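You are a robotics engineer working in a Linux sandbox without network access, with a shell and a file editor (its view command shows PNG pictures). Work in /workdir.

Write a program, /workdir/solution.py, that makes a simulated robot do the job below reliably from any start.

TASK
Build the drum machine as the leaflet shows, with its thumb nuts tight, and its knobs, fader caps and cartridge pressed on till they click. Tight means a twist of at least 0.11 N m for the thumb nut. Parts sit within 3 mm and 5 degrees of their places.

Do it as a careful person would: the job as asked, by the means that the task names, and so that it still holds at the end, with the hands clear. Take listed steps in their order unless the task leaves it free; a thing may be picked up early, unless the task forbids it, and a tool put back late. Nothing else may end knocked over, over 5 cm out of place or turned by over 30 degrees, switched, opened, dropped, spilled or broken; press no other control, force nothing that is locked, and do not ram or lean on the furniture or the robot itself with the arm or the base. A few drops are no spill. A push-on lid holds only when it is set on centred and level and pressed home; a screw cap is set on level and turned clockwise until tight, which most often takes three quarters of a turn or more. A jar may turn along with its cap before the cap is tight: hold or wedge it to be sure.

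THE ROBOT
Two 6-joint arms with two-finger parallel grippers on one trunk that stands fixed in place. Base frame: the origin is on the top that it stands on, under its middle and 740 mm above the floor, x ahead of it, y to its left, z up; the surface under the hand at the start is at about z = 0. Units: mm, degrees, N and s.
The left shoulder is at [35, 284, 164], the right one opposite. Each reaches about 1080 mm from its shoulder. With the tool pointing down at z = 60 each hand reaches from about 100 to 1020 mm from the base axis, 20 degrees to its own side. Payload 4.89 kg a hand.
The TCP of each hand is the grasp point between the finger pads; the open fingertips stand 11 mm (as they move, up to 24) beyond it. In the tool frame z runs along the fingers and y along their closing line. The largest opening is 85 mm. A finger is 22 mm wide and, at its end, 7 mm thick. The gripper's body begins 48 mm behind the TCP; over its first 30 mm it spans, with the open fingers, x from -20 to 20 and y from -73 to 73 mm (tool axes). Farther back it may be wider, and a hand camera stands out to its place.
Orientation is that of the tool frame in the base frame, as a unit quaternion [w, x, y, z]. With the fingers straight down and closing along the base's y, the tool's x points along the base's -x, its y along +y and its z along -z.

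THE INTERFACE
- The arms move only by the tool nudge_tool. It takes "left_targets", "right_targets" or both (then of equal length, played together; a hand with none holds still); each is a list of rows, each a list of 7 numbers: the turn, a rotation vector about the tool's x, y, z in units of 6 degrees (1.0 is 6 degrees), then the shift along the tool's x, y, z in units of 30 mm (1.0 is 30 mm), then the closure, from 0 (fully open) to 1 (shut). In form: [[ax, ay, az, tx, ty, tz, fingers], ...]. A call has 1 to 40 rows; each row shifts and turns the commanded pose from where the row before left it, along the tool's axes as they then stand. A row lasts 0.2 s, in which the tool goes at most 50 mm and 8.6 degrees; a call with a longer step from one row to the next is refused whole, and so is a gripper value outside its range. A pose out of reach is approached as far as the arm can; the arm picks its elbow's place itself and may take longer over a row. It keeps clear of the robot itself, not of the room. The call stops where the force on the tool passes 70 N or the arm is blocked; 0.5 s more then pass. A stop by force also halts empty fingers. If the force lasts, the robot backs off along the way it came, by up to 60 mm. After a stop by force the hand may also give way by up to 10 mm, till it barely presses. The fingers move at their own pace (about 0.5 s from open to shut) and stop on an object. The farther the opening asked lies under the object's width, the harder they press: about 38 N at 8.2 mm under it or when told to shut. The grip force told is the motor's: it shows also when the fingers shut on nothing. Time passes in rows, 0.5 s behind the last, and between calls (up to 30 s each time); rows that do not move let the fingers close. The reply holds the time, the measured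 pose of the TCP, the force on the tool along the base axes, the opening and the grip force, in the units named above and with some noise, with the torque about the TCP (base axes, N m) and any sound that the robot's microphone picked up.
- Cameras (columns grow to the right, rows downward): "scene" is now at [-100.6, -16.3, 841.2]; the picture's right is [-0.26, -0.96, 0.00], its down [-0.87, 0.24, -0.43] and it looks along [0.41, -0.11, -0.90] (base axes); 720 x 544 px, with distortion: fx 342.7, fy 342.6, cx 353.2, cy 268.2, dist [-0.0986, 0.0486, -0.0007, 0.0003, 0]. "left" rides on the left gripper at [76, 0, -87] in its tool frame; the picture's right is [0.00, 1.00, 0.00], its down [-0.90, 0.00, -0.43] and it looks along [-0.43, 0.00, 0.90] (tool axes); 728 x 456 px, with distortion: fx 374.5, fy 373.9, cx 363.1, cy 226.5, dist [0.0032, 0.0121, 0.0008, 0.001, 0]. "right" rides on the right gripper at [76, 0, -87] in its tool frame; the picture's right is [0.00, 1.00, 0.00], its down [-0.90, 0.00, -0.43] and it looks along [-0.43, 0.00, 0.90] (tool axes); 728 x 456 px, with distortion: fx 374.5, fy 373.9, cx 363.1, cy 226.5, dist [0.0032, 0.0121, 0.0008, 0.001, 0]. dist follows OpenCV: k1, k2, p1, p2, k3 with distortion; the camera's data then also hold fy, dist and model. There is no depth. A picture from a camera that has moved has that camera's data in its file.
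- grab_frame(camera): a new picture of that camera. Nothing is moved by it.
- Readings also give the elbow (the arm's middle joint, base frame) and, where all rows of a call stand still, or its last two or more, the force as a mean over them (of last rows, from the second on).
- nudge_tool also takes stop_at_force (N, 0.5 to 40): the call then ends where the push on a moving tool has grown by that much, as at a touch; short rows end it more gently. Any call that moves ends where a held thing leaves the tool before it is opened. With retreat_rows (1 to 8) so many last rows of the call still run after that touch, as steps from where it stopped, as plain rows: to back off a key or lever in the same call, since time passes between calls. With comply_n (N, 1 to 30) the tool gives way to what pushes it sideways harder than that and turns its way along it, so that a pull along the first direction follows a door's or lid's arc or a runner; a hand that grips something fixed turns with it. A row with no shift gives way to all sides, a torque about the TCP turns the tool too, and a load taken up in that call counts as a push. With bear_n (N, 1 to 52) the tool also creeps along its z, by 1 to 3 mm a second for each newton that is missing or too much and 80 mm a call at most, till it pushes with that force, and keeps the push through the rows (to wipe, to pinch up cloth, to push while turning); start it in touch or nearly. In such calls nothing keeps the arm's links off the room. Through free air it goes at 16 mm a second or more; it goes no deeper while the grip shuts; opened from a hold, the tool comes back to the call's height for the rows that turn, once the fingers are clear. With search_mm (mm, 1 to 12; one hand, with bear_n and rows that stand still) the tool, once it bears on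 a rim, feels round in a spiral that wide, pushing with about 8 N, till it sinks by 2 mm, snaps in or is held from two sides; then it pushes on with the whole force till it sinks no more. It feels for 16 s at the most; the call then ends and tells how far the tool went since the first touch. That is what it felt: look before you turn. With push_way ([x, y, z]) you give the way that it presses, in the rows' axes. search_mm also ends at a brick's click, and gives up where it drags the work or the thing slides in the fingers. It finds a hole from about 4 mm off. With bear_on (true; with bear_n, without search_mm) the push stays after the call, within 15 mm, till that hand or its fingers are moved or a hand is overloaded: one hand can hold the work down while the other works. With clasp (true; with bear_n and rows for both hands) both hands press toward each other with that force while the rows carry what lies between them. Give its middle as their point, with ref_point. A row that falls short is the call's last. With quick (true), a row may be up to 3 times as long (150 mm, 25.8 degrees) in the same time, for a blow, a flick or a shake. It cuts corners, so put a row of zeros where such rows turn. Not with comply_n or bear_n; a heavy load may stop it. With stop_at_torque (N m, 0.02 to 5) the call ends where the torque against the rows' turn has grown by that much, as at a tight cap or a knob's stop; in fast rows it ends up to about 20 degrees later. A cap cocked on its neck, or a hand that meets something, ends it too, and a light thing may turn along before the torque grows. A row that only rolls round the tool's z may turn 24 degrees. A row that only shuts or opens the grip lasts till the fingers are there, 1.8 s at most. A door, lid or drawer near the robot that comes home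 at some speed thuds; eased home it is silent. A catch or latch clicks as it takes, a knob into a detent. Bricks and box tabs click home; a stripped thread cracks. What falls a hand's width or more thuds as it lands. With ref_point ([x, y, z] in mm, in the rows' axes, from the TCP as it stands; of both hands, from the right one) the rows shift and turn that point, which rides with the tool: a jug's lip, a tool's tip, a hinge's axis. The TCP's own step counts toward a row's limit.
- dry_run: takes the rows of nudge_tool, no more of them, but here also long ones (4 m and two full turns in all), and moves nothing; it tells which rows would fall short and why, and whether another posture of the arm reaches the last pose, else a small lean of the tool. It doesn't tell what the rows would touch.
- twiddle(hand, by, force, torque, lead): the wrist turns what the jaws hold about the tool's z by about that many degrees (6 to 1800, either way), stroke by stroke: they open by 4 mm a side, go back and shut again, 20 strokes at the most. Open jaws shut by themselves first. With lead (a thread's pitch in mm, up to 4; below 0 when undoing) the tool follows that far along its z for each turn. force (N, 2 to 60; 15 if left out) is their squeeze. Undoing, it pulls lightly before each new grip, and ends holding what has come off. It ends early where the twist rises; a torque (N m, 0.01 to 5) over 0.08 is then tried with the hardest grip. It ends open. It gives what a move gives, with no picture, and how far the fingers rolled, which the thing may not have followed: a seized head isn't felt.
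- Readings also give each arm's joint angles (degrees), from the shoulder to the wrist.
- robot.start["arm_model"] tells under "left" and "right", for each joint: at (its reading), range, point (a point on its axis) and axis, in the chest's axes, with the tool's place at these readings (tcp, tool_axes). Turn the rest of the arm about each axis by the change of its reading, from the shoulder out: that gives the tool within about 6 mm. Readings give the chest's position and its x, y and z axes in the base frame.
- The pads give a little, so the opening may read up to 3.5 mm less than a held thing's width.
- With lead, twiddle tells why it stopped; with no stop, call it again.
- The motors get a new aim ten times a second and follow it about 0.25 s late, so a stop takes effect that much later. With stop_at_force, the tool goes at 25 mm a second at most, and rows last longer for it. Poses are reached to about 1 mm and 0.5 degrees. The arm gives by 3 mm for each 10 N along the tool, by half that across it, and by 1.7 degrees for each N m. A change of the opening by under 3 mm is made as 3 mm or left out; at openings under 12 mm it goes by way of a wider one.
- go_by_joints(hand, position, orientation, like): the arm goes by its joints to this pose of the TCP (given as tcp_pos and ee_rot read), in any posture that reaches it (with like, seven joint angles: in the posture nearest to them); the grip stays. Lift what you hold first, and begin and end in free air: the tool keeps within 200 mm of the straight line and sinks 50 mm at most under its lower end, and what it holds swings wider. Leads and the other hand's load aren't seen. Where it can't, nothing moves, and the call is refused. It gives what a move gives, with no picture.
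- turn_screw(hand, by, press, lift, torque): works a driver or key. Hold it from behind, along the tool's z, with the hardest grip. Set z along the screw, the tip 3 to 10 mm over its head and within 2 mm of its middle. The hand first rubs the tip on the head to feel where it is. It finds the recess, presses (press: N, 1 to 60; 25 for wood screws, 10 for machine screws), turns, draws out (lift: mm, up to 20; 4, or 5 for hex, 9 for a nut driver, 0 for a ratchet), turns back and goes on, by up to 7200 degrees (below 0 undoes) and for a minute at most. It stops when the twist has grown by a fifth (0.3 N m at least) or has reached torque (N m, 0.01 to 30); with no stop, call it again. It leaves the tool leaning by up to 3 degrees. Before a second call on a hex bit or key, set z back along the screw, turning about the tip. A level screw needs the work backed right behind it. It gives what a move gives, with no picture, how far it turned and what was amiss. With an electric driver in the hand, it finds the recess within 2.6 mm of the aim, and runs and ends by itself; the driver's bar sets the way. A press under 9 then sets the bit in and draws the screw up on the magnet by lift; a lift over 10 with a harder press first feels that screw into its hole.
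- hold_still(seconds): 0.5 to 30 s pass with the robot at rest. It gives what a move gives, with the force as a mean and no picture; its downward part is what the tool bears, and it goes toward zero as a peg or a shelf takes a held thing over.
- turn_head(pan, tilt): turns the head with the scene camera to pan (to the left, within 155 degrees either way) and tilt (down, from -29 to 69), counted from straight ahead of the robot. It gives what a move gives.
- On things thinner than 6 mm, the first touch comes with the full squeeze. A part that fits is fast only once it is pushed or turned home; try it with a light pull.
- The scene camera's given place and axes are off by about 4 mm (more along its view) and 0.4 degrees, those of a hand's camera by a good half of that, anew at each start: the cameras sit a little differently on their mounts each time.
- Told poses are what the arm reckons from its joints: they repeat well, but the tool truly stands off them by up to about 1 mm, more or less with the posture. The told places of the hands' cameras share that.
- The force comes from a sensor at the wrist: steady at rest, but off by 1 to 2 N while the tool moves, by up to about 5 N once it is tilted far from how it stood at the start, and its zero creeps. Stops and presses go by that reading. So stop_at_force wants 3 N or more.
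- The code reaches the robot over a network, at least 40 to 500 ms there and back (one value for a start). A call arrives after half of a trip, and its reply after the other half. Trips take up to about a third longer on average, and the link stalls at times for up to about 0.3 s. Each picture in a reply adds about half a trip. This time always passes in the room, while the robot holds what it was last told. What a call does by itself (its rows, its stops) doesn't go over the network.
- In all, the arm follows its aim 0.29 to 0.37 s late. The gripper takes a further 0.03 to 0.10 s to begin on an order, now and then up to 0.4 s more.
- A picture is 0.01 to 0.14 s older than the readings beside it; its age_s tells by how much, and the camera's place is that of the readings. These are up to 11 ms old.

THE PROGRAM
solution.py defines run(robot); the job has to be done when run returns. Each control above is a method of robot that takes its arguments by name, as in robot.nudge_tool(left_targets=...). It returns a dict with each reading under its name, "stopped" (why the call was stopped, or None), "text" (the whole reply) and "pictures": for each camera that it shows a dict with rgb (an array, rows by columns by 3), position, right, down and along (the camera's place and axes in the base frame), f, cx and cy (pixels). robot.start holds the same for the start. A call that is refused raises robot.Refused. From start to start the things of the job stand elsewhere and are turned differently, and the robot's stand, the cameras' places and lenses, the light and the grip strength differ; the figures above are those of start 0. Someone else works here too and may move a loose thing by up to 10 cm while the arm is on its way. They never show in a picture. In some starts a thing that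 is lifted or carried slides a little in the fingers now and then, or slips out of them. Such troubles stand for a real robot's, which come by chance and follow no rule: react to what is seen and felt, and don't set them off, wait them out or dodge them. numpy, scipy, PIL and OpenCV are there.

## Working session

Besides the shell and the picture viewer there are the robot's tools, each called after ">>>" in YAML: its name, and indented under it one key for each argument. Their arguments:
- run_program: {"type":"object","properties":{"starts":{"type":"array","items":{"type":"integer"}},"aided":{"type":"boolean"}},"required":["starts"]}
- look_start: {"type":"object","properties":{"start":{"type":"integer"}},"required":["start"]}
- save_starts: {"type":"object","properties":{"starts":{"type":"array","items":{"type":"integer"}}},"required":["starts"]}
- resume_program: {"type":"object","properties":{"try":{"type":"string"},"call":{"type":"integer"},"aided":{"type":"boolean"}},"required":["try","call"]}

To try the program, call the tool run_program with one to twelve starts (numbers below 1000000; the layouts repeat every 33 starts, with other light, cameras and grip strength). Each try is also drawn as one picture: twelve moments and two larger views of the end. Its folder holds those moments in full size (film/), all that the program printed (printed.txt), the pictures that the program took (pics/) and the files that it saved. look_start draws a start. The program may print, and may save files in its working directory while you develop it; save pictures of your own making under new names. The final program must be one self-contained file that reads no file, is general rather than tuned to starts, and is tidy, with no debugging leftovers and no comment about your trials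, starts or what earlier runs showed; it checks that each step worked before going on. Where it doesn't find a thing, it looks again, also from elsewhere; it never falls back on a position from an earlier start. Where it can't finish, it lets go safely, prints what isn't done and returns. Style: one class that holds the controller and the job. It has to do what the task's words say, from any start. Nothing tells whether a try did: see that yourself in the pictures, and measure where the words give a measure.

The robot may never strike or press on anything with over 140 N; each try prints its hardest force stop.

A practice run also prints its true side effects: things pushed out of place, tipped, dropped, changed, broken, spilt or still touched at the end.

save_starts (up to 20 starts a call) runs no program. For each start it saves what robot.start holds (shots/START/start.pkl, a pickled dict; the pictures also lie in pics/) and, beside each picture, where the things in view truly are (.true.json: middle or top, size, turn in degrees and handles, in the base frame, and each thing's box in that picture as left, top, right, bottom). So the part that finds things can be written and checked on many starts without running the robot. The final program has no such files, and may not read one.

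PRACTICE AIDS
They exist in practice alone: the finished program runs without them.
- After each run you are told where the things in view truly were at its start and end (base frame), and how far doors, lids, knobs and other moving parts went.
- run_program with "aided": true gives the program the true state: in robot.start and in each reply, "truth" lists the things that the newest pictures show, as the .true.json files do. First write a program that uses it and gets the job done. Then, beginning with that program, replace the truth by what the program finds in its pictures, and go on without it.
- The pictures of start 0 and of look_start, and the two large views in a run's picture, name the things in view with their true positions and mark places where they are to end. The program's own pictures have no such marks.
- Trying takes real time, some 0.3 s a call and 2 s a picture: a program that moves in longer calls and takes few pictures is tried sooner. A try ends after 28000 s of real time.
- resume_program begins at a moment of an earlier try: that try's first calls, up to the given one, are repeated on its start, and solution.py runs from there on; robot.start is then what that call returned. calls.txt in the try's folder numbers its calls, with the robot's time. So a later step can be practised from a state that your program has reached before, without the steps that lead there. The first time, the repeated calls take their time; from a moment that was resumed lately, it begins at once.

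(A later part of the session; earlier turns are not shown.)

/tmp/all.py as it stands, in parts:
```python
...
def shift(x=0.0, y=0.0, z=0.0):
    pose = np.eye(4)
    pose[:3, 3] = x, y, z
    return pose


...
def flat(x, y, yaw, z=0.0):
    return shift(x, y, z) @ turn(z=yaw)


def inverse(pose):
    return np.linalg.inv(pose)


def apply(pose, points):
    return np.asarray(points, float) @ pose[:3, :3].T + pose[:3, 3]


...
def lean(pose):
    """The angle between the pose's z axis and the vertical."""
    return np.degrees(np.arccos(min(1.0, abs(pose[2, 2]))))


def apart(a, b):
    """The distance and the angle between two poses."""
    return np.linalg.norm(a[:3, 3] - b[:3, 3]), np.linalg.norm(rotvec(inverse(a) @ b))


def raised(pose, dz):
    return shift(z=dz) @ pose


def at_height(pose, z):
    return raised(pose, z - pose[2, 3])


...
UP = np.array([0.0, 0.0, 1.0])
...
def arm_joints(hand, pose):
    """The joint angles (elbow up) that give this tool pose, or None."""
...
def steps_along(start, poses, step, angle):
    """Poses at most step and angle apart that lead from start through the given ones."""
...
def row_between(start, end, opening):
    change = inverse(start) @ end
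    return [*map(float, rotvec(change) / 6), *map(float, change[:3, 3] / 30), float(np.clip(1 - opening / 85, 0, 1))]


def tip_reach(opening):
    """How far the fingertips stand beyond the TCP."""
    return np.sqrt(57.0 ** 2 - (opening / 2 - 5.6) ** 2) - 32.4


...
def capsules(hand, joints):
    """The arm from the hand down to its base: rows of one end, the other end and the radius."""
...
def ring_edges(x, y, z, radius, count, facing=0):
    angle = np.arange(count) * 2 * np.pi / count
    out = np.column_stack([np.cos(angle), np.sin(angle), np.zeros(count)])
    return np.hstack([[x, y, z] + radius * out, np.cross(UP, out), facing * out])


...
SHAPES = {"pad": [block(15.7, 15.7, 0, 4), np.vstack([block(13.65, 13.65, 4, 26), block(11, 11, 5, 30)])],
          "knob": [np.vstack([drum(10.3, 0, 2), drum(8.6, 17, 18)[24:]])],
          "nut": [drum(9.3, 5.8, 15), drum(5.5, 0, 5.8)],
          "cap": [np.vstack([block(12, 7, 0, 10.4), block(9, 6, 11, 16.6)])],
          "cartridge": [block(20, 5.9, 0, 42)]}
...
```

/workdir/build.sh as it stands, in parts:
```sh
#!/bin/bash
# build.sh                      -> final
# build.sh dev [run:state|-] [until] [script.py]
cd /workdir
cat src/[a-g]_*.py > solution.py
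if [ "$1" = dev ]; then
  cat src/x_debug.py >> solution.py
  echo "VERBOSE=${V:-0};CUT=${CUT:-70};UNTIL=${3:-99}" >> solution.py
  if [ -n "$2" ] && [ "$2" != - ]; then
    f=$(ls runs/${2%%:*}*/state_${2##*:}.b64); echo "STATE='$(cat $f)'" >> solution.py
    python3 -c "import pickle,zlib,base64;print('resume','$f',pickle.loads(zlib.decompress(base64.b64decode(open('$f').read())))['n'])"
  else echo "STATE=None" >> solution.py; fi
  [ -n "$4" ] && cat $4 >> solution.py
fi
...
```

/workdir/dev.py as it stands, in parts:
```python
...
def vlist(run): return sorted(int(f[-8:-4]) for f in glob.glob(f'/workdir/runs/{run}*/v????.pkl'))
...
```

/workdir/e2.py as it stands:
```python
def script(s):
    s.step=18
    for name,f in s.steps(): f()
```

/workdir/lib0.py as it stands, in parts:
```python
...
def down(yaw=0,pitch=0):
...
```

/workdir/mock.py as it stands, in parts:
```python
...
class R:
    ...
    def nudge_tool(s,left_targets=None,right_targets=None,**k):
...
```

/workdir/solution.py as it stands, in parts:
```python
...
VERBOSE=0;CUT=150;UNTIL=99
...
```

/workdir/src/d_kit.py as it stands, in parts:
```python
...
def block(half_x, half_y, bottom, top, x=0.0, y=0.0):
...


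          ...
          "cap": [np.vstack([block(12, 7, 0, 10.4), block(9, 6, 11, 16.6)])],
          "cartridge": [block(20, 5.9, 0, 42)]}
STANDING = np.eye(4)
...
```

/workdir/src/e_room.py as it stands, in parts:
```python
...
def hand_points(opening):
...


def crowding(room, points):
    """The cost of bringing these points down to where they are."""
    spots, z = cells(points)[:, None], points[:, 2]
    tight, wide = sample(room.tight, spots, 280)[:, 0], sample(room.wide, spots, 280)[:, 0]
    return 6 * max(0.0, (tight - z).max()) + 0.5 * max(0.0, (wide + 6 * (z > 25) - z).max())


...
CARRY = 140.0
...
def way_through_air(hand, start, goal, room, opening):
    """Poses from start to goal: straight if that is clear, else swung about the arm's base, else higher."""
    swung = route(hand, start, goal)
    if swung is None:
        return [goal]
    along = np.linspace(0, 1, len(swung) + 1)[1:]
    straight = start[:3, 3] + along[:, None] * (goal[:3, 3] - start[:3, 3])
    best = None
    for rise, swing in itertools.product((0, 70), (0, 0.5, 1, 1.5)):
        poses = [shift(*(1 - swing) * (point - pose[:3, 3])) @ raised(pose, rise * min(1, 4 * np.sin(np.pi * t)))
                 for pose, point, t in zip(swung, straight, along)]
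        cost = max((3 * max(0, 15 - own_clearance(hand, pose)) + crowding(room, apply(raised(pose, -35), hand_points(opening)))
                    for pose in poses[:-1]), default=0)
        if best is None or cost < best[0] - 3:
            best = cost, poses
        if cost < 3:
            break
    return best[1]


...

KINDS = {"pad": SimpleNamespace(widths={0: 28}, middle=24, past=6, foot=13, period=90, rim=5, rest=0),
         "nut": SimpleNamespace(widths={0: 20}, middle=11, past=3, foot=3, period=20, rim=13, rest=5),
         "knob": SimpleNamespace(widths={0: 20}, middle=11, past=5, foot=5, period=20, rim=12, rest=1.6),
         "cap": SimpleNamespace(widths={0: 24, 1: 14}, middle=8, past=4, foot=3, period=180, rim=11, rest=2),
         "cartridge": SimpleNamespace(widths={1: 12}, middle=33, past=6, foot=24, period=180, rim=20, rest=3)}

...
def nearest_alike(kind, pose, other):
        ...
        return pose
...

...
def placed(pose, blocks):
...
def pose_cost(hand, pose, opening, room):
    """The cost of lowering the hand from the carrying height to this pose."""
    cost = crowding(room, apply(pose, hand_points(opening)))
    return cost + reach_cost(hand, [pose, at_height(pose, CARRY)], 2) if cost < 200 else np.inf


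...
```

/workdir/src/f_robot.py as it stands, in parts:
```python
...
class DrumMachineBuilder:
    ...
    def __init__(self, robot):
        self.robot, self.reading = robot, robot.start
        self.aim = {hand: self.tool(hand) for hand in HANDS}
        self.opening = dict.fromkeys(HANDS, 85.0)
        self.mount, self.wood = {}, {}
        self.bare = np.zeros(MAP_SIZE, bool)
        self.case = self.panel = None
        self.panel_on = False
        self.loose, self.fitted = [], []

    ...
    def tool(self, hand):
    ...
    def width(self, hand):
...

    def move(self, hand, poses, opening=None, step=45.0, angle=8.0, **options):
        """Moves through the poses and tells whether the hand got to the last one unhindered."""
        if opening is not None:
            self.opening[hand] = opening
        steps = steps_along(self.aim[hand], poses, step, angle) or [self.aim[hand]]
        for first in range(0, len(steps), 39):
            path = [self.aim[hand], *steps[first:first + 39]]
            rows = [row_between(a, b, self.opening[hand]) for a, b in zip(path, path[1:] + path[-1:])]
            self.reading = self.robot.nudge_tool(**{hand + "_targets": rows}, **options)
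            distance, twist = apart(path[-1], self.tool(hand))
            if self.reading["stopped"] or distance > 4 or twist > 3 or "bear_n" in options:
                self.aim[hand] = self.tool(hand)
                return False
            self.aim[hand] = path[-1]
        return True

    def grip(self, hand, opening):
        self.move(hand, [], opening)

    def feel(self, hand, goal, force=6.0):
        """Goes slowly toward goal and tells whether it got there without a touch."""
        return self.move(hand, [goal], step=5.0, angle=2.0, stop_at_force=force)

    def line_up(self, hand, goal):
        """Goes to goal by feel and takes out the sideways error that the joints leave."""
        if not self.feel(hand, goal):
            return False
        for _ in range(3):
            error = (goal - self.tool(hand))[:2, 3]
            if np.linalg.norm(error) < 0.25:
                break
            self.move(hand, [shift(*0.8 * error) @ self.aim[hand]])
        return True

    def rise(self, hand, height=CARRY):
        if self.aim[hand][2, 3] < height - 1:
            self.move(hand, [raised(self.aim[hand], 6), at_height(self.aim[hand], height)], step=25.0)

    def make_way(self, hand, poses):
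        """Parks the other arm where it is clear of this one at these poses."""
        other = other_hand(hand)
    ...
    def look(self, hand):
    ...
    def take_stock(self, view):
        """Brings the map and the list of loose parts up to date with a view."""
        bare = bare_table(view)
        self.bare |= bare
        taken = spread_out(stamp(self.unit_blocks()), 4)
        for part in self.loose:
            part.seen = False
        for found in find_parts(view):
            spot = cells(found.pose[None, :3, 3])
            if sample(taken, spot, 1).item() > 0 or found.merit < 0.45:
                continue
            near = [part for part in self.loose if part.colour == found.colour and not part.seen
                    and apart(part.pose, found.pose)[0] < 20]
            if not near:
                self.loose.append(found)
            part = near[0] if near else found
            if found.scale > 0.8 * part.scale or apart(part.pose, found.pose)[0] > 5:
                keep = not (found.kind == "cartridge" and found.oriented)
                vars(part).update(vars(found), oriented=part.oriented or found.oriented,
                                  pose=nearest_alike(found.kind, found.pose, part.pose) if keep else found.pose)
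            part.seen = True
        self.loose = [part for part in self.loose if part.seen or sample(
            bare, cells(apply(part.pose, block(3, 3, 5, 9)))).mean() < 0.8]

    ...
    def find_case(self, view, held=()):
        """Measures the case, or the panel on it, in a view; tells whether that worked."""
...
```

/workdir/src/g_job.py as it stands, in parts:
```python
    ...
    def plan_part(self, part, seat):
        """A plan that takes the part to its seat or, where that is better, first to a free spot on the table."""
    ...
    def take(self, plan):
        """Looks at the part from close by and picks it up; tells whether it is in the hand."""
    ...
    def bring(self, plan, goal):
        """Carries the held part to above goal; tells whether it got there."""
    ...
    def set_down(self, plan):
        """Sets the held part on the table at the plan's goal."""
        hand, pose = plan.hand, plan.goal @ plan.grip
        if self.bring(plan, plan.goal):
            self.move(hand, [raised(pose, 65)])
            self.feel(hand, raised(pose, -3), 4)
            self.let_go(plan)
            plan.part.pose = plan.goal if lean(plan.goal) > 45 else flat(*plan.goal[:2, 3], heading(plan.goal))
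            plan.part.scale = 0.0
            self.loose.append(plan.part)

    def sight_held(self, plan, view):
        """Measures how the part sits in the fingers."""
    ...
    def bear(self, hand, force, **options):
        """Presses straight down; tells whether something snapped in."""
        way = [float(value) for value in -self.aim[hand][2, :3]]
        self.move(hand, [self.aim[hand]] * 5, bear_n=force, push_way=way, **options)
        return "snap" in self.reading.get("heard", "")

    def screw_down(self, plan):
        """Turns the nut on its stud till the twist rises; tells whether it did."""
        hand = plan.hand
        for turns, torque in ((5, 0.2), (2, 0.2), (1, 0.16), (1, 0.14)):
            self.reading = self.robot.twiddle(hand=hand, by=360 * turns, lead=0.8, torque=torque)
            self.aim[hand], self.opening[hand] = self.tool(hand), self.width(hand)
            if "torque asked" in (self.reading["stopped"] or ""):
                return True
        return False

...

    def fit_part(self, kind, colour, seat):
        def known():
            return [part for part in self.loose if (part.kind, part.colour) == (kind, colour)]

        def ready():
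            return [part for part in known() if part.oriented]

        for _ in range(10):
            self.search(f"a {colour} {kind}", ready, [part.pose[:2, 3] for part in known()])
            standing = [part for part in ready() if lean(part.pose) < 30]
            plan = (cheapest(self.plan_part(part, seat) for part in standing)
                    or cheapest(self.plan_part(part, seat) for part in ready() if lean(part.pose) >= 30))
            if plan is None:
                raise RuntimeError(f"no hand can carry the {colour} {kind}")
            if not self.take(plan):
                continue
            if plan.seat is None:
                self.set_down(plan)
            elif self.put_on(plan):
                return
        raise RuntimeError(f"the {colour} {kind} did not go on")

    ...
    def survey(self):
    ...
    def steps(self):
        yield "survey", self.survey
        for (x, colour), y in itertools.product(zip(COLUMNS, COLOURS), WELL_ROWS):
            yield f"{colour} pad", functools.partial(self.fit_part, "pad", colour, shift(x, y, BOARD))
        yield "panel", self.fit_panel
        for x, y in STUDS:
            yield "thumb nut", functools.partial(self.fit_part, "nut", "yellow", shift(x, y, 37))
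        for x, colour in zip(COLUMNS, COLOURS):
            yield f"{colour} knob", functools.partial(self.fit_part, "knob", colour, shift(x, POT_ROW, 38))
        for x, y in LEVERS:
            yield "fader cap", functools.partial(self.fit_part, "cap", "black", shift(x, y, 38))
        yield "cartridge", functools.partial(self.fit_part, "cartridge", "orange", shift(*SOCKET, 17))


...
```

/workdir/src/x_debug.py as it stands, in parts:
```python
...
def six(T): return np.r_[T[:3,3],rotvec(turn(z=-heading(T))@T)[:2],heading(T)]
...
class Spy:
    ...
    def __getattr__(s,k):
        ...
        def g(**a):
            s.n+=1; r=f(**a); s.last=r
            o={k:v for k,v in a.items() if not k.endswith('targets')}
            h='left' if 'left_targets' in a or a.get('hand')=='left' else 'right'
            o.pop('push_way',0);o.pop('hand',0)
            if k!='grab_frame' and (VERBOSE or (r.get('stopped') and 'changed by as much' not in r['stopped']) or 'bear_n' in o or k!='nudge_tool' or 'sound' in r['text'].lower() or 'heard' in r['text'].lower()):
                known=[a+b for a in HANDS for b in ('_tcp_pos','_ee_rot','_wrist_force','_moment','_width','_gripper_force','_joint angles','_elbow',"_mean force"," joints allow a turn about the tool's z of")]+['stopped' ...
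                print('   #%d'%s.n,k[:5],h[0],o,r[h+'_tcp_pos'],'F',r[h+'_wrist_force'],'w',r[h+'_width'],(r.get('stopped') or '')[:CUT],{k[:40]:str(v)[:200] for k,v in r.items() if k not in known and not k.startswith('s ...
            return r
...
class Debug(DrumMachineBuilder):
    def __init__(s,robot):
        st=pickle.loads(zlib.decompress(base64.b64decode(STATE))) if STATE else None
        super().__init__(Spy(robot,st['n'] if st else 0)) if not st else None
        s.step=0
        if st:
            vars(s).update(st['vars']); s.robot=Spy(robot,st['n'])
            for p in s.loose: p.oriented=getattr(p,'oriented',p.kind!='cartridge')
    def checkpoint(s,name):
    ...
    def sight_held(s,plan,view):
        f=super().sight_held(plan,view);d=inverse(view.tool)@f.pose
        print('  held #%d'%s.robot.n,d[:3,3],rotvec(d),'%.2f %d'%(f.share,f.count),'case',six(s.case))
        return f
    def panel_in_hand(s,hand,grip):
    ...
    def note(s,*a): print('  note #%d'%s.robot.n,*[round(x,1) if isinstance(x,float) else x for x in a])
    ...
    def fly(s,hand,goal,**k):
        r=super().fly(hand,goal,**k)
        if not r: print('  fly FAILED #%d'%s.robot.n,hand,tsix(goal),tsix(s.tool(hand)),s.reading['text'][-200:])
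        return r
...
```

View /workdir/view/a.png

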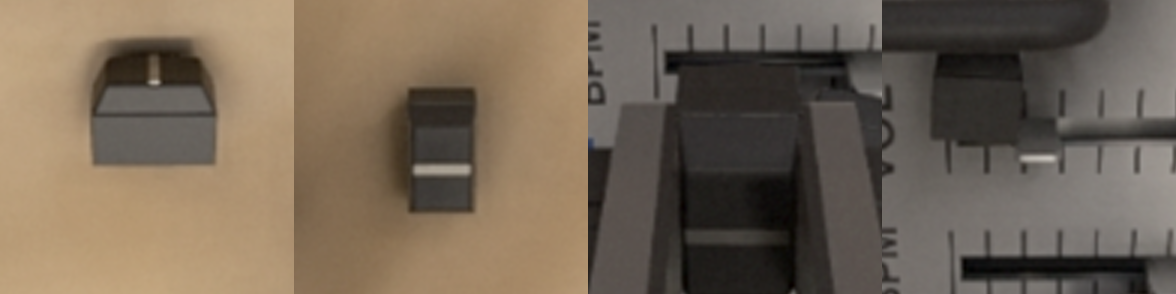

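```bash
cd /workdir
python3 - <<'E'
s=open('src/f_robot.py').read()
a=s.index('    def move(');b=s.index('    def line_up')
s=s[:a]+'''    def move(self, hand, poses, opening=None, step=45.0, angle=8.0, **options):
        """Moves through the poses and tells whether the hand got to the last one unhindered."""
        if opening is not None:
            self.opening[hand] = opening
        steps = steps_along(self.aim[hand], poses, step, angle) or [self.aim[hand]]
        for first in range(0, len(steps), 39):
            path = [self.aim[hand], *steps[first:first + 39]]
            rows = [row_between(a, b, self.opening[hand]) for a, b in zip(path, path[1:] + path[-1:])]
            self.reading = self.robot.nudge_tool(**{hand + "_targets": rows}, **options)
            if not (self.reading["stopped"] or options or self.is_at(hand, path[-1], 2)):
                self.note("lag", *apart(path[-1], self.tool(hand)))
                self.reading = self.robot.nudge_tool(**{hand + "_targets": rows[-1:] * 2})
                self.note("then", *apart(path[-1], self.tool(hand)))
            if self.reading["stopped"] or "bear_n" in options or not self.is_at(hand, path[-1], 4):
                self.aim[hand] = self.tool(hand)
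                return False
            self.aim[hand] = path[-1]
        return True

    def is_at(self, hand, pose, tolerance):
        return max(apart(pose, self.tool(hand))) < tolerance

    def grip(self, hand, opening):
        self.move(hand, [], opening)

    def feel(self, hand, goal, force=6.0, slack=0.0):
        """Goes slowly toward goal and tells whether it got there without a touch.

        A stop further than slack from the goal counts only if it comes again at the same place."""
        force += lean(goal) / 25
        left = np.inf
        for _ in range(4):
            if self.move(hand, [goal], step=5.0, angle=2.0, stop_at_force=force):
                return True
            before, left = left, apart(goal, self.aim[hand])[0]
            if left < slack or before - left < 1.5:
                break
        return False

'''+s[b:]
s=s.replace('''            if found.scale > 0.8 * part.scale or apart(part.pose, found.pose)[0] > 5:
                keep = not (found.kind == "cartridge" and found.oriented)
                vars(part).update(vars(found), oriented=part.oriented or found.oriented,
                                  pose=nearest_alike(found.kind, found.pose, part.pose) if keep else found.pose)
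''','''            if found.oriented and not part.oriented:
                part.pose, part.oriented = nearest_alike(part.kind, part.pose, found.pose), True
            if found.scale > 0.8 * part.scale or apart(part.pose, found.pose)[0] > 5:
                vars(part).update(vars(found), oriented=part.oriented,
                                  pose=nearest_alike(found.kind, found.pose, part.pose))
''')
open('src/f_robot.py','w').write(s)

s=open('src/g_job.py').read()
s=s.replace("self.feel(hand, raised(pose, -3), 4)","self.feel(hand, raised(pose, -1), slack=4)")
s=s.replace('"black", shift(x, y, 38))','"black", flat(x, y, 90, 38))')
a=s.index('    def screw_down');b=s.index('    def fit_part')
s=s[:a]+'''    def insert(self, plan):
        """Feels the held part into its fit; tells whether it went in and whether it snapped."""
        hand, rule, goal = plan.hand, KINDS[plan.part.kind], self.case @ plan.seat @ plan.grip
        self.move(hand, [at_height(goal, CARRY - 20)])
        self.line_up(hand, raised(goal, rule.rim + 8))
        self.feel(hand, raised(self.aim[hand], -rule.rim - 11), 5, slack=rule.rest + 6)
        self.note(plan.part.kind, self.tool(hand)[2, 3] - goal[2, 3])
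        if not rule.snaps and self.tool(hand)[2, 3] < goal[2, 3] + rule.rest + 2.5:
            return True, False
        snapped = self.bear(hand, 25 if rule.snaps else 8, search_mm=3)
        self.note("after", self.tool(hand)[2, 3] - goal[2, 3])
        held = "two sides" in (self.reading["stopped"] or "")
        return snapped or held or self.tool(hand)[2, 3] < goal[2, 3] + rule.rest + 2.5, snapped

    def screw_down(self, plan):
        """Turns the nut on its stud till the twist rises; tells whether it did."""
        hand = plan.hand
        self.grip(hand, plan.width + 8)
        self.line_up(hand, at_height(self.tool(hand), (self.case @ plan.seat @ plan.grip)[2, 3] + KINDS["nut"].rest))
        for turns, torque in ((5, 0.2), (2, 0.2), (1, 0.16), (1, 0.14)):
            self.reading = self.robot.twiddle(hand=hand, by=360 * turns, lead=0.8, torque=torque)
            self.aim[hand], self.opening[hand] = self.tool(hand), self.width(hand)
            if "torque asked" in (self.reading["stopped"] or ""):
                return True
        return False

    def touch_top(self, plan):
        """Sets the shut fingertips on the part and gives how far its top stands over where it belongs."""
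        hand, top = plan.hand, np.vstack(SHAPES[plan.part.kind])[:, 2].max()
        pose = self.aim[hand].copy()
        pose[:3, 3] = apply(self.case @ plan.seat, [0, 0, top]) - tip_reach(0) * pose[:3, 2]
        self.move(hand, [raised(self.aim[hand], 26), raised(pose, 14)], step=15.0)
        self.grip(hand, 0)
        self.feel(hand, raised(pose, -5), 4, slack=7)
        self.note("top", self.tool(hand)[2, 3] - pose[2, 3])
        return self.tool(hand)[2, 3] - pose[2, 3]

    def put_on(self, plan):
        """Takes the held part to its seat on the machine and makes it fast; tells whether that worked."""
        hand, kind = plan.hand, plan.part.kind
        for _ in range(2):
            if not self.bring(plan, self.case @ plan.seat):
                return False
            view = self.look(hand)
            self.find_case(view, placed(view.tool @ inverse(plan.grip), SHAPES[kind]))
            self.sight_held(plan, view)
            entered, snapped = self.insert(plan)
            if entered:
                break
            self.rise(hand)
        else:
            raise RuntimeError("stuck")
        if kind == "nut":
            self.screw_down(plan)
        self.grip(hand, plan.width + 6)
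        self.touch_top(plan)
        if KINDS[kind].snaps and not snapped:
            self.bear(hand, 32)
            self.touch_top(plan)
        self.rise(hand)
        self.fitted.append(SimpleNamespace(kind=kind, colour=plan.part.colour, pose=plan.seat))
        self.look(hand)
        return True

'''+s[b:]
open('src/g_job.py','w').write(s)
s=open('src/e_room.py').read()
s=s.replace('rim=5, rest=0)','rim=5, rest=0, snaps=False)').replace('rim=13, rest=5)','rim=13, rest=5, snaps=False)').replace('rest=1.6)','rest=1.6, snaps=True)').replace('rim=11, rest=2)','rim=11, rest=2, snaps=True)').replace('rim=20, rest=3)','rim=20, rest=3, snaps=True)')
open('src/e_room.py','w').write(s)
s=open('src/x_debug.py').read()
s=s.replace(",s.reading['text'][-200:])",")")
s=s.replace("'case',six(s.case))\n        return f","'case',six(s.case)[[0,1,2,5]],[(np.round(apply(inverse(view.tool@inverse(plan.grip)),t['centre'])-[0,0,t['size'][2]/2*(t['tilt']<30)],1),t['tilt']) for t in s.robot.last.get('truth',[]) if plan.part.kind in t['name'] and t['centre'][2]>75])\n        return f")
open('src/x_debug.py','w').write(s)
E
CUT=150 ./build.sh dev 015:end 99 e2.py
```

```text
resume runs/015_start3/state_end.b64 192
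```

>>> resume_program:
  try: "015_start3"
  call: 192

```text
start 3: the program ran to its end; ended at 610 s after 121 calls; force stops 0; side effects: none; picture: runs/021_start3/film.png
truly, at the start (base frame, mm): drum machine case middle [313.0, -100.0, 25.0], turned -90.0 degrees; red pad middle [83.0, 139.0, 15.0], turned -63.0 degrees; red pad middle [290.0, 144.0, 15.0], turned -115.0 degrees; yellow pad middle [291.0, 201.0, 15.0], turned -86.0 degrees; yellow pad middle [377.0, 152.0, 15.0], turned -50.0 degrees; green pad middle [148.0, 217.0, 15.0], turned 28.0 degrees; green pad middle [244.0, 312.0, 15.0], turned 70.0 degrees; blue pad middle [456.0, 300.0, 15.0], turned -104.0 degrees; blue pad middle [531.0, 155.0, 15.0], turned 169.0 degrees; top panel middle [267.0, -469.0, 18.0], turned -105.0 degrees; thumb nut middle [493.0, -53.0, 8.0], turned 119.0 degrees; thumb nut middle [577.0, 231.0, 8.0], turned 163.0 degrees; thumb nut middle [219.0, 174.0, 8.0], turned -37.0 degrees; thumb nut middle [154.0, 136.0, 8.0], turned 99.0 degrees; red knob middle [474.0, 111.0, 9.0], turned 49.0 degrees; yellow knob middle [180.0, -76.0, 9.0], turned 121.0 degrees
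truly, at the end (base frame, mm): drum machine case middle [313.0, -100.0, 25.0], turned -90.0 degrees; red pad middle [302.0, -8.0, 29.0], turned -90.0 degrees; red pad middle [258.0, -8.0, 29.0], turned -90.0 degrees; yellow pad middle [258.0, -52.0, 29.0], turned -90.0 degrees; yellow pad middle [302.0, -52.0, 29.0], turned -90.0 degrees; green pad middle [302.0, -96.0, 29.0], turned 0.0 degrees; green pad middle [258.0, -96.0, 29.0], turned 1.0 degrees; blue pad middle [303.0, -140.0, 29.0], turned -90.0 degrees; blue pad middle [258.0, -140.0, 29.0], turned -180.0 degrees; top panel middle [313.0, -100.0, 52.0], turned -90.0 degrees; thumb nut middle [493.0, -53.0, 8.0], turned 119.0 degrees; thumb nut middle [577.0, 231.0, 8.0], turned 163.0 degrees; thumb nut middle [219.0, 174.0, 8.0], turned -37.0 degrees; thumb nut middle [155.0, 136.0, 8.0], turned 99.0 degrees; red knob middle [474.0, 111.0, 9.0], turned 49.0 degrees; yellow knob middle [180.0, -76.0, 9.0], turned 121.0 degrees
.5] w 24.0 stopped in row 15 (left hand): the arm was blocked (forearm on something outside); the commanded pose is now the measured one {'the left forearm leant on something, up ': '', 'hardest press of base, trunk or arm so f': '32 N', 'stops so far': '1'}
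   #260 nudge l {'stop_at_force': np.float64(8.60516964365568)} [242.5, 116.0, 26.1] F [-1.6, -1.7, -0.9] w 24.0 stopped in row 2 (left hand): the arm was blocked (forearm on something outside); the commanded pose is now the measured one {'the left forearm leant on something, up ': '', 'hardest press of base, trunk or arm so f': '69 N', 'stops so far': '2'}
 take #262 black cap left [260. 116.   0.   0.   0.  90.] cost 2  tool [ 0. -0. -0.]
  held #270 [-0.4 -0.   0.8] [-0.  -0.1  0. ] 0.88 36 case [ 314.  -100.2    0.1  -89.8] []
   #276 nudge l {'stop_at_force': np.float64(5.006116634554988)} [293.5, -203.5, 66.5] F [0.4, -2.2, -1.9] w 24.0 stopped in row 6 (left hand): the force on the tool changed by as much as was asked; the commanded pose now lies on the row's line, as far along as th {'heard': 'snap', 'hardest press of base, trunk or arm so f': '69 N', 'stops so far': '2'}
  note #276 cap -0.1
   #277 nudge l {'bear_n': 25, 'search_mm': 3} [293.4, -203.4, 66.1] F [-1.0, -0.5, 1.5] w 24.0 stopped in row 6 (left hand): it sank and bears again, or is held from two sides; the commanded pose is now the measured one {'the left tool went since the first touch': '[-0.1, 0.1, -0.3]', 'hardest press of base, trunk or arm so f': '69 N', 'stops so far': '2'}
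  note #277 after -0.5
  note #281 top 0.4
   #282 nudge l {'bear_n': 32} [294.4, -204.0, 79.0] F [-4.4, 7.0, 31.4] w 0.0  {'hardest press of base, trunk or arm so f': '69 N', 'stops so far': '2'}
  note #283 lag 13.6 0.1
  note #284 then 13.6 0.1
  note #286 top 0.4
== 20 cartridge #288 t=565 cpu=5
 take #291 orange cartridge right [ 439.9 -253.1    4.3   -2.5   -0.1  -94.4] cost 0  tool [ -2.5  -0.1 -94.4]
  held #302 [-0.5  0.6 -0.2] [-0.1 -0.1  0.1] 0.25 13 case [ 312.6 -100.2   -0.   -89.4] []
  note #306 cartridge 15.2
   #307 nudge r {'bear_n': 25, 'search_mm': 3} [362.5, -185.0, 66.1] F [0.1, 0.1, 3.2] w 9.9 stopped in row 6 (right hand): it sank and bears again, or is held from two sides; the commanded pose is now the measured one {'the right tool went since the first touc': '[-0.7, -1.1, -18.1]', 'heard': 'snap', 'hardest press of base, trunk or arm so f': '69 N', 'stops so far': '2'}
  note #307 after -3.1
  note #311 top -0.4
END #313 t=610
```

```bash
cd /workdir; sed -i "s/o={k:v for k,v in a.items() if not k.endswith('targets')}/o={k:(round(float(v),2) if isinstance(v,float) else v) for k,v in a.items() if not k.endswith('targets')}/; s/if k not in known and not k.startswith('stopped in')}/if k not in known and not k.startswith(('stopped in','stops so','hardest'))}/; s/{k\[:40\]:str(v)\[:200\]/{k[-60:]:str(v)[:200]/" src/x_debug.py; head -32 runs/021_start3/printed.txt | cut -c1-230 | sed 's/; the commanded pose.*{/ {/'; ls runs/021_start3/film
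```

```text
== 18 fader cap #192 t=382 cpu=1
 take #192 black cap left [227.  113.2   7.   90.   -0.  -99.9] cost 7 RELAY [366.  218.   21.4   0.   65.   90. ] tool [ -0.  -15.   -9.9]
 take #207 black cap left [366. 200.   0.   0.   0.   0.] cost 1  tool [ 0. -0. 90.]
  take FAILED #209 36.5
 take #209 black cap left [367.6 263.4   7.   90.    0.   -1.3] cost 7 RELAY [370.  221.6  21.1  -0.   65.   90. ] tool [  0.  -25.   88.7]
 take #223 black cap left [370. 200.   0.   0.   0.   0.] cost 1  tool [ -0.  -0. -90.]
  take FAILED #225 35.8
 take #225 black cap left [371.6 215.5   0.    0.    0.    4. ] cost 1  tool [ -0.  -0. -86.]
  held #234 [-0.7 -0.   0.7] [ 0.  -0.2 -0. ] 0.98 40 case [ 313.9 -100.3    0.2  -89.7] []
  note #240 cap 1.2
   #241 nudge l {'bear_n': 25, 'search_mm': 3} [268.4, -175.1, 66.5] F [0.3, -1.6, -1.4] w 24.0 stopped in row 6 (left hand): it sank and bears again, or is held from two sides {'the lef
  note #241 after -0.7
  note #245 top 0.3
== 19 fader cap #247 t=483 cpu=4
 take #247 black cap left [416.9  92.3   7.   90.   -0.   79.9] cost 8 RELAY [242.  116.   21.4   0.   65.  180. ] tool [  0.  -15.  169.9]
   #259 nudge l {'stop_at_force': np.float64(8.60516964365568)} [242.4, 116.1, 25.7] F [-1.2, -1.5, -0.5] w 24.0 stopped in row 15 (left hand): the arm was blocked (forearm on something outside); the commanded pose is now the meas
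   #260 nudge l {'stop_at_force': np.float64(8.60516964365568)} [242.5, 116.0, 26.1] F [-1.6, -1.7, -0.9] w 24.0 stopped in row 2 (left hand): the arm was blocked (forearm on something outside); the commanded pose is now the measu
 take #262 black cap left [260. 116.   0.   0.   0.  90.] cost 2  tool [ 0. -0. -0.]
  held #270 [-0.4 -0.   0.8] [-0.  -0.1  0. ] 0.88 36 case [ 314.  -100.2    0.1  -89.8] []
   #276 nudge l {'stop_at_force': np.float64(5.006116634554988)} [293.5, -203.5, 66.5] F [0.4, -2.2, -1.9] w 24.0 stopped in row 6 (left hand): the force on the tool changed by as much as was asked; the commanded pose now lies on 
  note #276 cap -0.1
   #277 nudge l {'bear_n': 25, 'search_mm': 3} [293.4, -203.4, 66.1] F [-1.0, -0.5, 1.5] w 24.0 stopped in row 6 (left hand): it sank and bears again, or is held from two sides {'the lef
  note #277 after -0.5
  note #281 top 0.4
   #282 nudge l {'bear_n': 32} [294.4, -204.0, 79.0] F [-4.4, 7.0, 31.4] w 0.0  {'hardest press of base, trunk or arm so f': '69 N', 'stops so far': '2'}
  note #283 lag 13.6 0.1
  note #284 then 13.6 0.1
  note #286 top 0.4
== 20 cartridge #288 t=565 cpu=5
 take #291 orange cartridge right [ 439.9 -253.1    4.3   -2.5   -0.1  -94.4] cost 0  tool [ -2.5  -0.1 -94.4]
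  held #302 [-0.5  0.6 -0.2] [-0.1 -0.1  0.1] 0.25 13 case [ 312.6 -100.2   -0.   -89.4] []
  note #306 cartridge 15.2
00_382s.png
01_403s.png
02_424s.png
03_424s.png
04_448s.png
05_473s.png
06_499s.png
07_527s.png
08_555s.png
09_555s.png
10_584s.png
11_610s.png
```

```bash
cd /workdir; python3 - <<'E'
s=open('src/e_room.py').read()
s=s.replace('''def crowding(room, points):''','''def arm_points(hand, pose):
    """Points a little under the wrist and the forearm."""
    joints = arm_joints(hand, pose)
    if joints is None:
        return np.empty((0, 3))
    links = capsules(hand, joints)[5:8, None, None]
    axis = links[..., :3] + np.linspace(0, 1, 4)[:, None, None] * (links[..., 3:6] - links[..., :3])
    return (axis + links[..., 6:] * np.vstack([-UP, ring_edges(0, 0, -0.7, 0.7, 6)[:, :3]]) - 15 * UP).reshape(-1, 3)


def bulk(hand, pose, opening):
    return np.vstack([apply(pose, hand_points(opening)), arm_points(hand, pose)])


def crowding(room, points):''')
s=s.replace("cost = crowding(room, apply(pose, hand_points(opening)))","cost = crowding(room, bulk(hand, pose, opening))")
s=s.replace("crowding(room, apply(raised(pose, -35), hand_points(opening)))","crowding(room, bulk(hand, pose, opening) - 35 * UP)")
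s=s.replace("widths={1: 12}","widths={1: 10}").replace("rim=11, rest=2,","rim=11, rest=1.2,")
open('src/e_room.py','w').write(s)
s=open('src/d_kit.py').read()
s=s.replace("block(20, 5.9, 0, 42)","block(20, 5.3, 0, 42)")
open('src/d_kit.py','w').write(s)
s=open('src/f_robot.py').read()
s=s.replace('''            self.reading = self.robot.nudge_tool(**{hand + "_targets": rows}, **options)
''','''            self.listen(self.robot.nudge_tool(**{hand + "_targets": rows}, **options))
''').replace('''self.reading = self.robot.nudge_tool(**{hand + "_targets": rows[-1:] * 2})''','''self.listen(self.robot.nudge_tool(**{hand + "_targets": rows[-1:] * 2}))''')
s=s.replace('''    def move(self''','''    def listen(self, reading):
        self.reading = reading
        self.sounds += str(reading.get("heard", ""))

    def move(self''')
s=s.replace("self.robot, self.reading = robot, robot.start","self.robot, self.reading, self.sounds = robot, robot.start, \"\"")
open('src/f_robot.py','w').write(s)
s=open('src/g_job.py').read()
s=s.replace('''        """Presses straight down; tells whether something snapped in."""''','''        """Presses straight down."""''').replace('''        return "snap" in self.reading.get("heard", "")
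''','')
s=s.replace("tells whether it went in and whether it snapped.","tells whether it went in.").replace("return True, False","return True").replace("snapped = self.bear(","self.bear(").replace("return snapped or held or self.tool(hand)[2, 3] < goal[2, 3] + rule.rest + 2.5, snapped",'return held or "snap" in self.sounds or self.tool(hand)[2, 3] < goal[2, 3] + rule.rest + 2.5')
s=s.replace('''            entered, snapped = self.insert(plan)
            if entered:''','''            self.sounds = ""
            if self.insert(plan):''').replace('and not snapped:\n            self.bear(hand, 32)\n','and "snap" not in self.sounds:\n            self.bear(hand, 32)\n            self.move(hand, [raised(self.aim[hand], 20)])\n')
s=s.replace("self.reading = self.robot.twiddle(hand=hand, by=360 * turns, lead=0.8, torque=torque)","self.listen(self.robot.twiddle(hand=hand, by=360 * turns, lead=0.8, torque=torque))")
open('src/g_job.py','w').write(s)
s=open('src/x_debug.py').read()
s=s.replace("s.robot=Spy(robot,st['n'])\n","s.robot=Spy(robot,st['n']);s.sounds=''\n")
open('src/x_debug.py','w').write(s)
E
cat > e2.py <<'E'
def script(s):
    global VERBOSE
    s.survey()
    for p in [p for p in s.loose if p.kind=='cap'][:2]:
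        for _ in range(2):
            plan=s.plan_part(p,shift(75,-45,38))
            if s.take(plan): break
        h=plan.hand;pose=plan.goal@plan.grip;s.bring(plan,plan.goal);s.look(h);VERBOSE=1
        s.move(h,[raised(pose,65)]);s.feel(h,raised(pose,-1),slack=4);s.look(h);s.grip(h,plan.width+6);s.look(h);s.move(h,[raised(s.aim[h],12)],step=6);s.look(h);VERBOSE=0;s.rise(h);s.look(h)
E
CUT=50 ./build.sh dev - 99 e2.py
```

```text
(no output)
```

>>> run_program:
  starts: [3]

```text
start 3: the program ran to its end; ended at 137 s after 67 calls; force stops 0; side effects: none; picture: runs/022_start3/film.png
truly, at the start (base frame, mm): drum machine case middle [313.0, -100.0, 25.0], turned -90.0 degrees; red pad middle [83.0, 139.0, 15.0], turned -63.0 degrees; red pad middle [290.0, 144.0, 15.0], turned -115.0 degrees; yellow pad middle [291.0, 201.0, 15.0], turned -86.0 degrees; yellow pad middle [377.0, 152.0, 15.0], turned -50.0 degrees; green pad middle [148.0, 217.0, 15.0], turned 28.0 degrees; green pad middle [244.0, 312.0, 15.0], turned 70.0 degrees; blue pad middle [456.0, 300.0, 15.0], turned -104.0 degrees; blue pad middle [531.0, 155.0, 15.0], turned 169.0 degrees; top panel middle [267.0, -469.0, 18.0], turned -105.0 degrees; thumb nut middle [493.0, -53.0, 8.0], turned 119.0 degrees; thumb nut middle [577.0, 231.0, 8.0], turned 163.0 degrees; thumb nut middle [219.0, 174.0, 8.0], turned -37.0 degrees; thumb nut middle [154.0, 136.0, 8.0], turned 99.0 degrees; red knob middle [474.0, 111.0, 9.0], turned 49.0 degrees; yellow knob middle [180.0, -76.0, 9.0], turned 121.0 degrees
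truly, at the end (base frame, mm): drum machine case middle [313.0, -100.0, 25.0], turned -90.0 degrees; red pad middle [83.0, 139.0, 15.0], turned -63.0 degrees; red pad middle [290.0, 144.0, 15.0], turned -115.0 degrees; yellow pad middle [291.0, 201.0, 15.0], turned -86.0 degrees; yellow pad middle [377.0, 152.0, 15.0], turned -50.0 degrees; green pad middle [148.0, 217.0, 15.0], turned 28.0 degrees; green pad middle [244.0, 312.0, 15.0], turned 70.0 degrees; blue pad middle [456.0, 300.0, 15.0], turned -104.0 degrees; blue pad middle [531.0, 155.0, 15.0], turned 169.0 degrees; top panel middle [267.0, -469.0, 18.0], turned -105.0 degrees; thumb nut middle [493.0, -53.0, 8.0], turned 119.0 degrees; thumb nut middle [577.0, 231.0, 8.0], turned 163.0 degrees; thumb nut middle [219.0, 174.0, 8.0], turned -37.0 degrees; thumb nut middle [154.0, 136.0, 8.0], turned 99.0 degrees; red knob middle [474.0, 111.0, 9.0], turned 49.0 degrees; yellow knob middle [180.0, -76.0, 9.0], turned 121.0 degrees
 take #15 black cap left [415.9  94.5   7.   90.   -0.   80.2] cost 14 RELAY [425.  117.6  21.4   0.   65.   60. ] tool [  0.  -15.  170.2]
 mount left [-0.9  1.1  0.2] [-0.4 -0.8 -0.1]
  note #29 lag 2.1 0.3
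  note #30 then 2.2 0.3
   #37 nudge l {} [423.6, 117.5, 86.8] F [-1.4, -3.8, 1.7] w 24.0  
   #38 nudge l {'stop_at_force': 8.61} [424.0, 117.3, 21.2] F [-1.8, -3.3, 6.0] w 24.0  
   #40 nudge l {} [424.1, 117.4, 21.3] F [-1.1, -3.2, 0.7] w 30.4  
   #42 nudge l {} [424.0, 117.4, 31.5] F [-0.7, -4.0, 1.0] w 30.4  
 take #45 black cap left [228.5 113.1   7.   90.   -0.  -97.6] cost 10 RELAY [425.  115.6  21.4   0.   65.   60. ] tool [  0.  -15.   -7.6]
  note #55 lag 2.1 0.2
  note #56 then 2.2 0.3
   #58 nudge l {} [425.1, 114.5, 85.1] F [-1.8, -3.9, 0.6] w 24.0  
   #59 nudge l {'stop_at_force': 8.61} [424.4, 114.8, 36.5] F [-1.4, -4.9, 4.0] w 24.0 stopped in row 13 (left hand): the force on the to 
   #60 nudge l {'stop_at_force': 8.61} [424.4, 114.3, 36.6] F [-1.3, -3.9, 4.4] w 24.0 stopped in row 3 (left hand): the force on the too 
   #62 nudge l {} [424.6, 115.2, 36.3] F [-1.0, -3.9, 0.7] w 30.4  
   #64 nudge l {} [424.2, 115.2, 48.1] F [-1.2, -3.2, 0.5] w 30.4  
END #67 t=137
```

```bash
cd /workdir; python3 -c "
from dev import *
print(vlist('022'))"
```

```text
[5, 7, 10, 13, 15, 17, 19, 21, 23, 26, 36, 39, 41, 43, 45, 47, 57, 61, 63, 65, 67]
```

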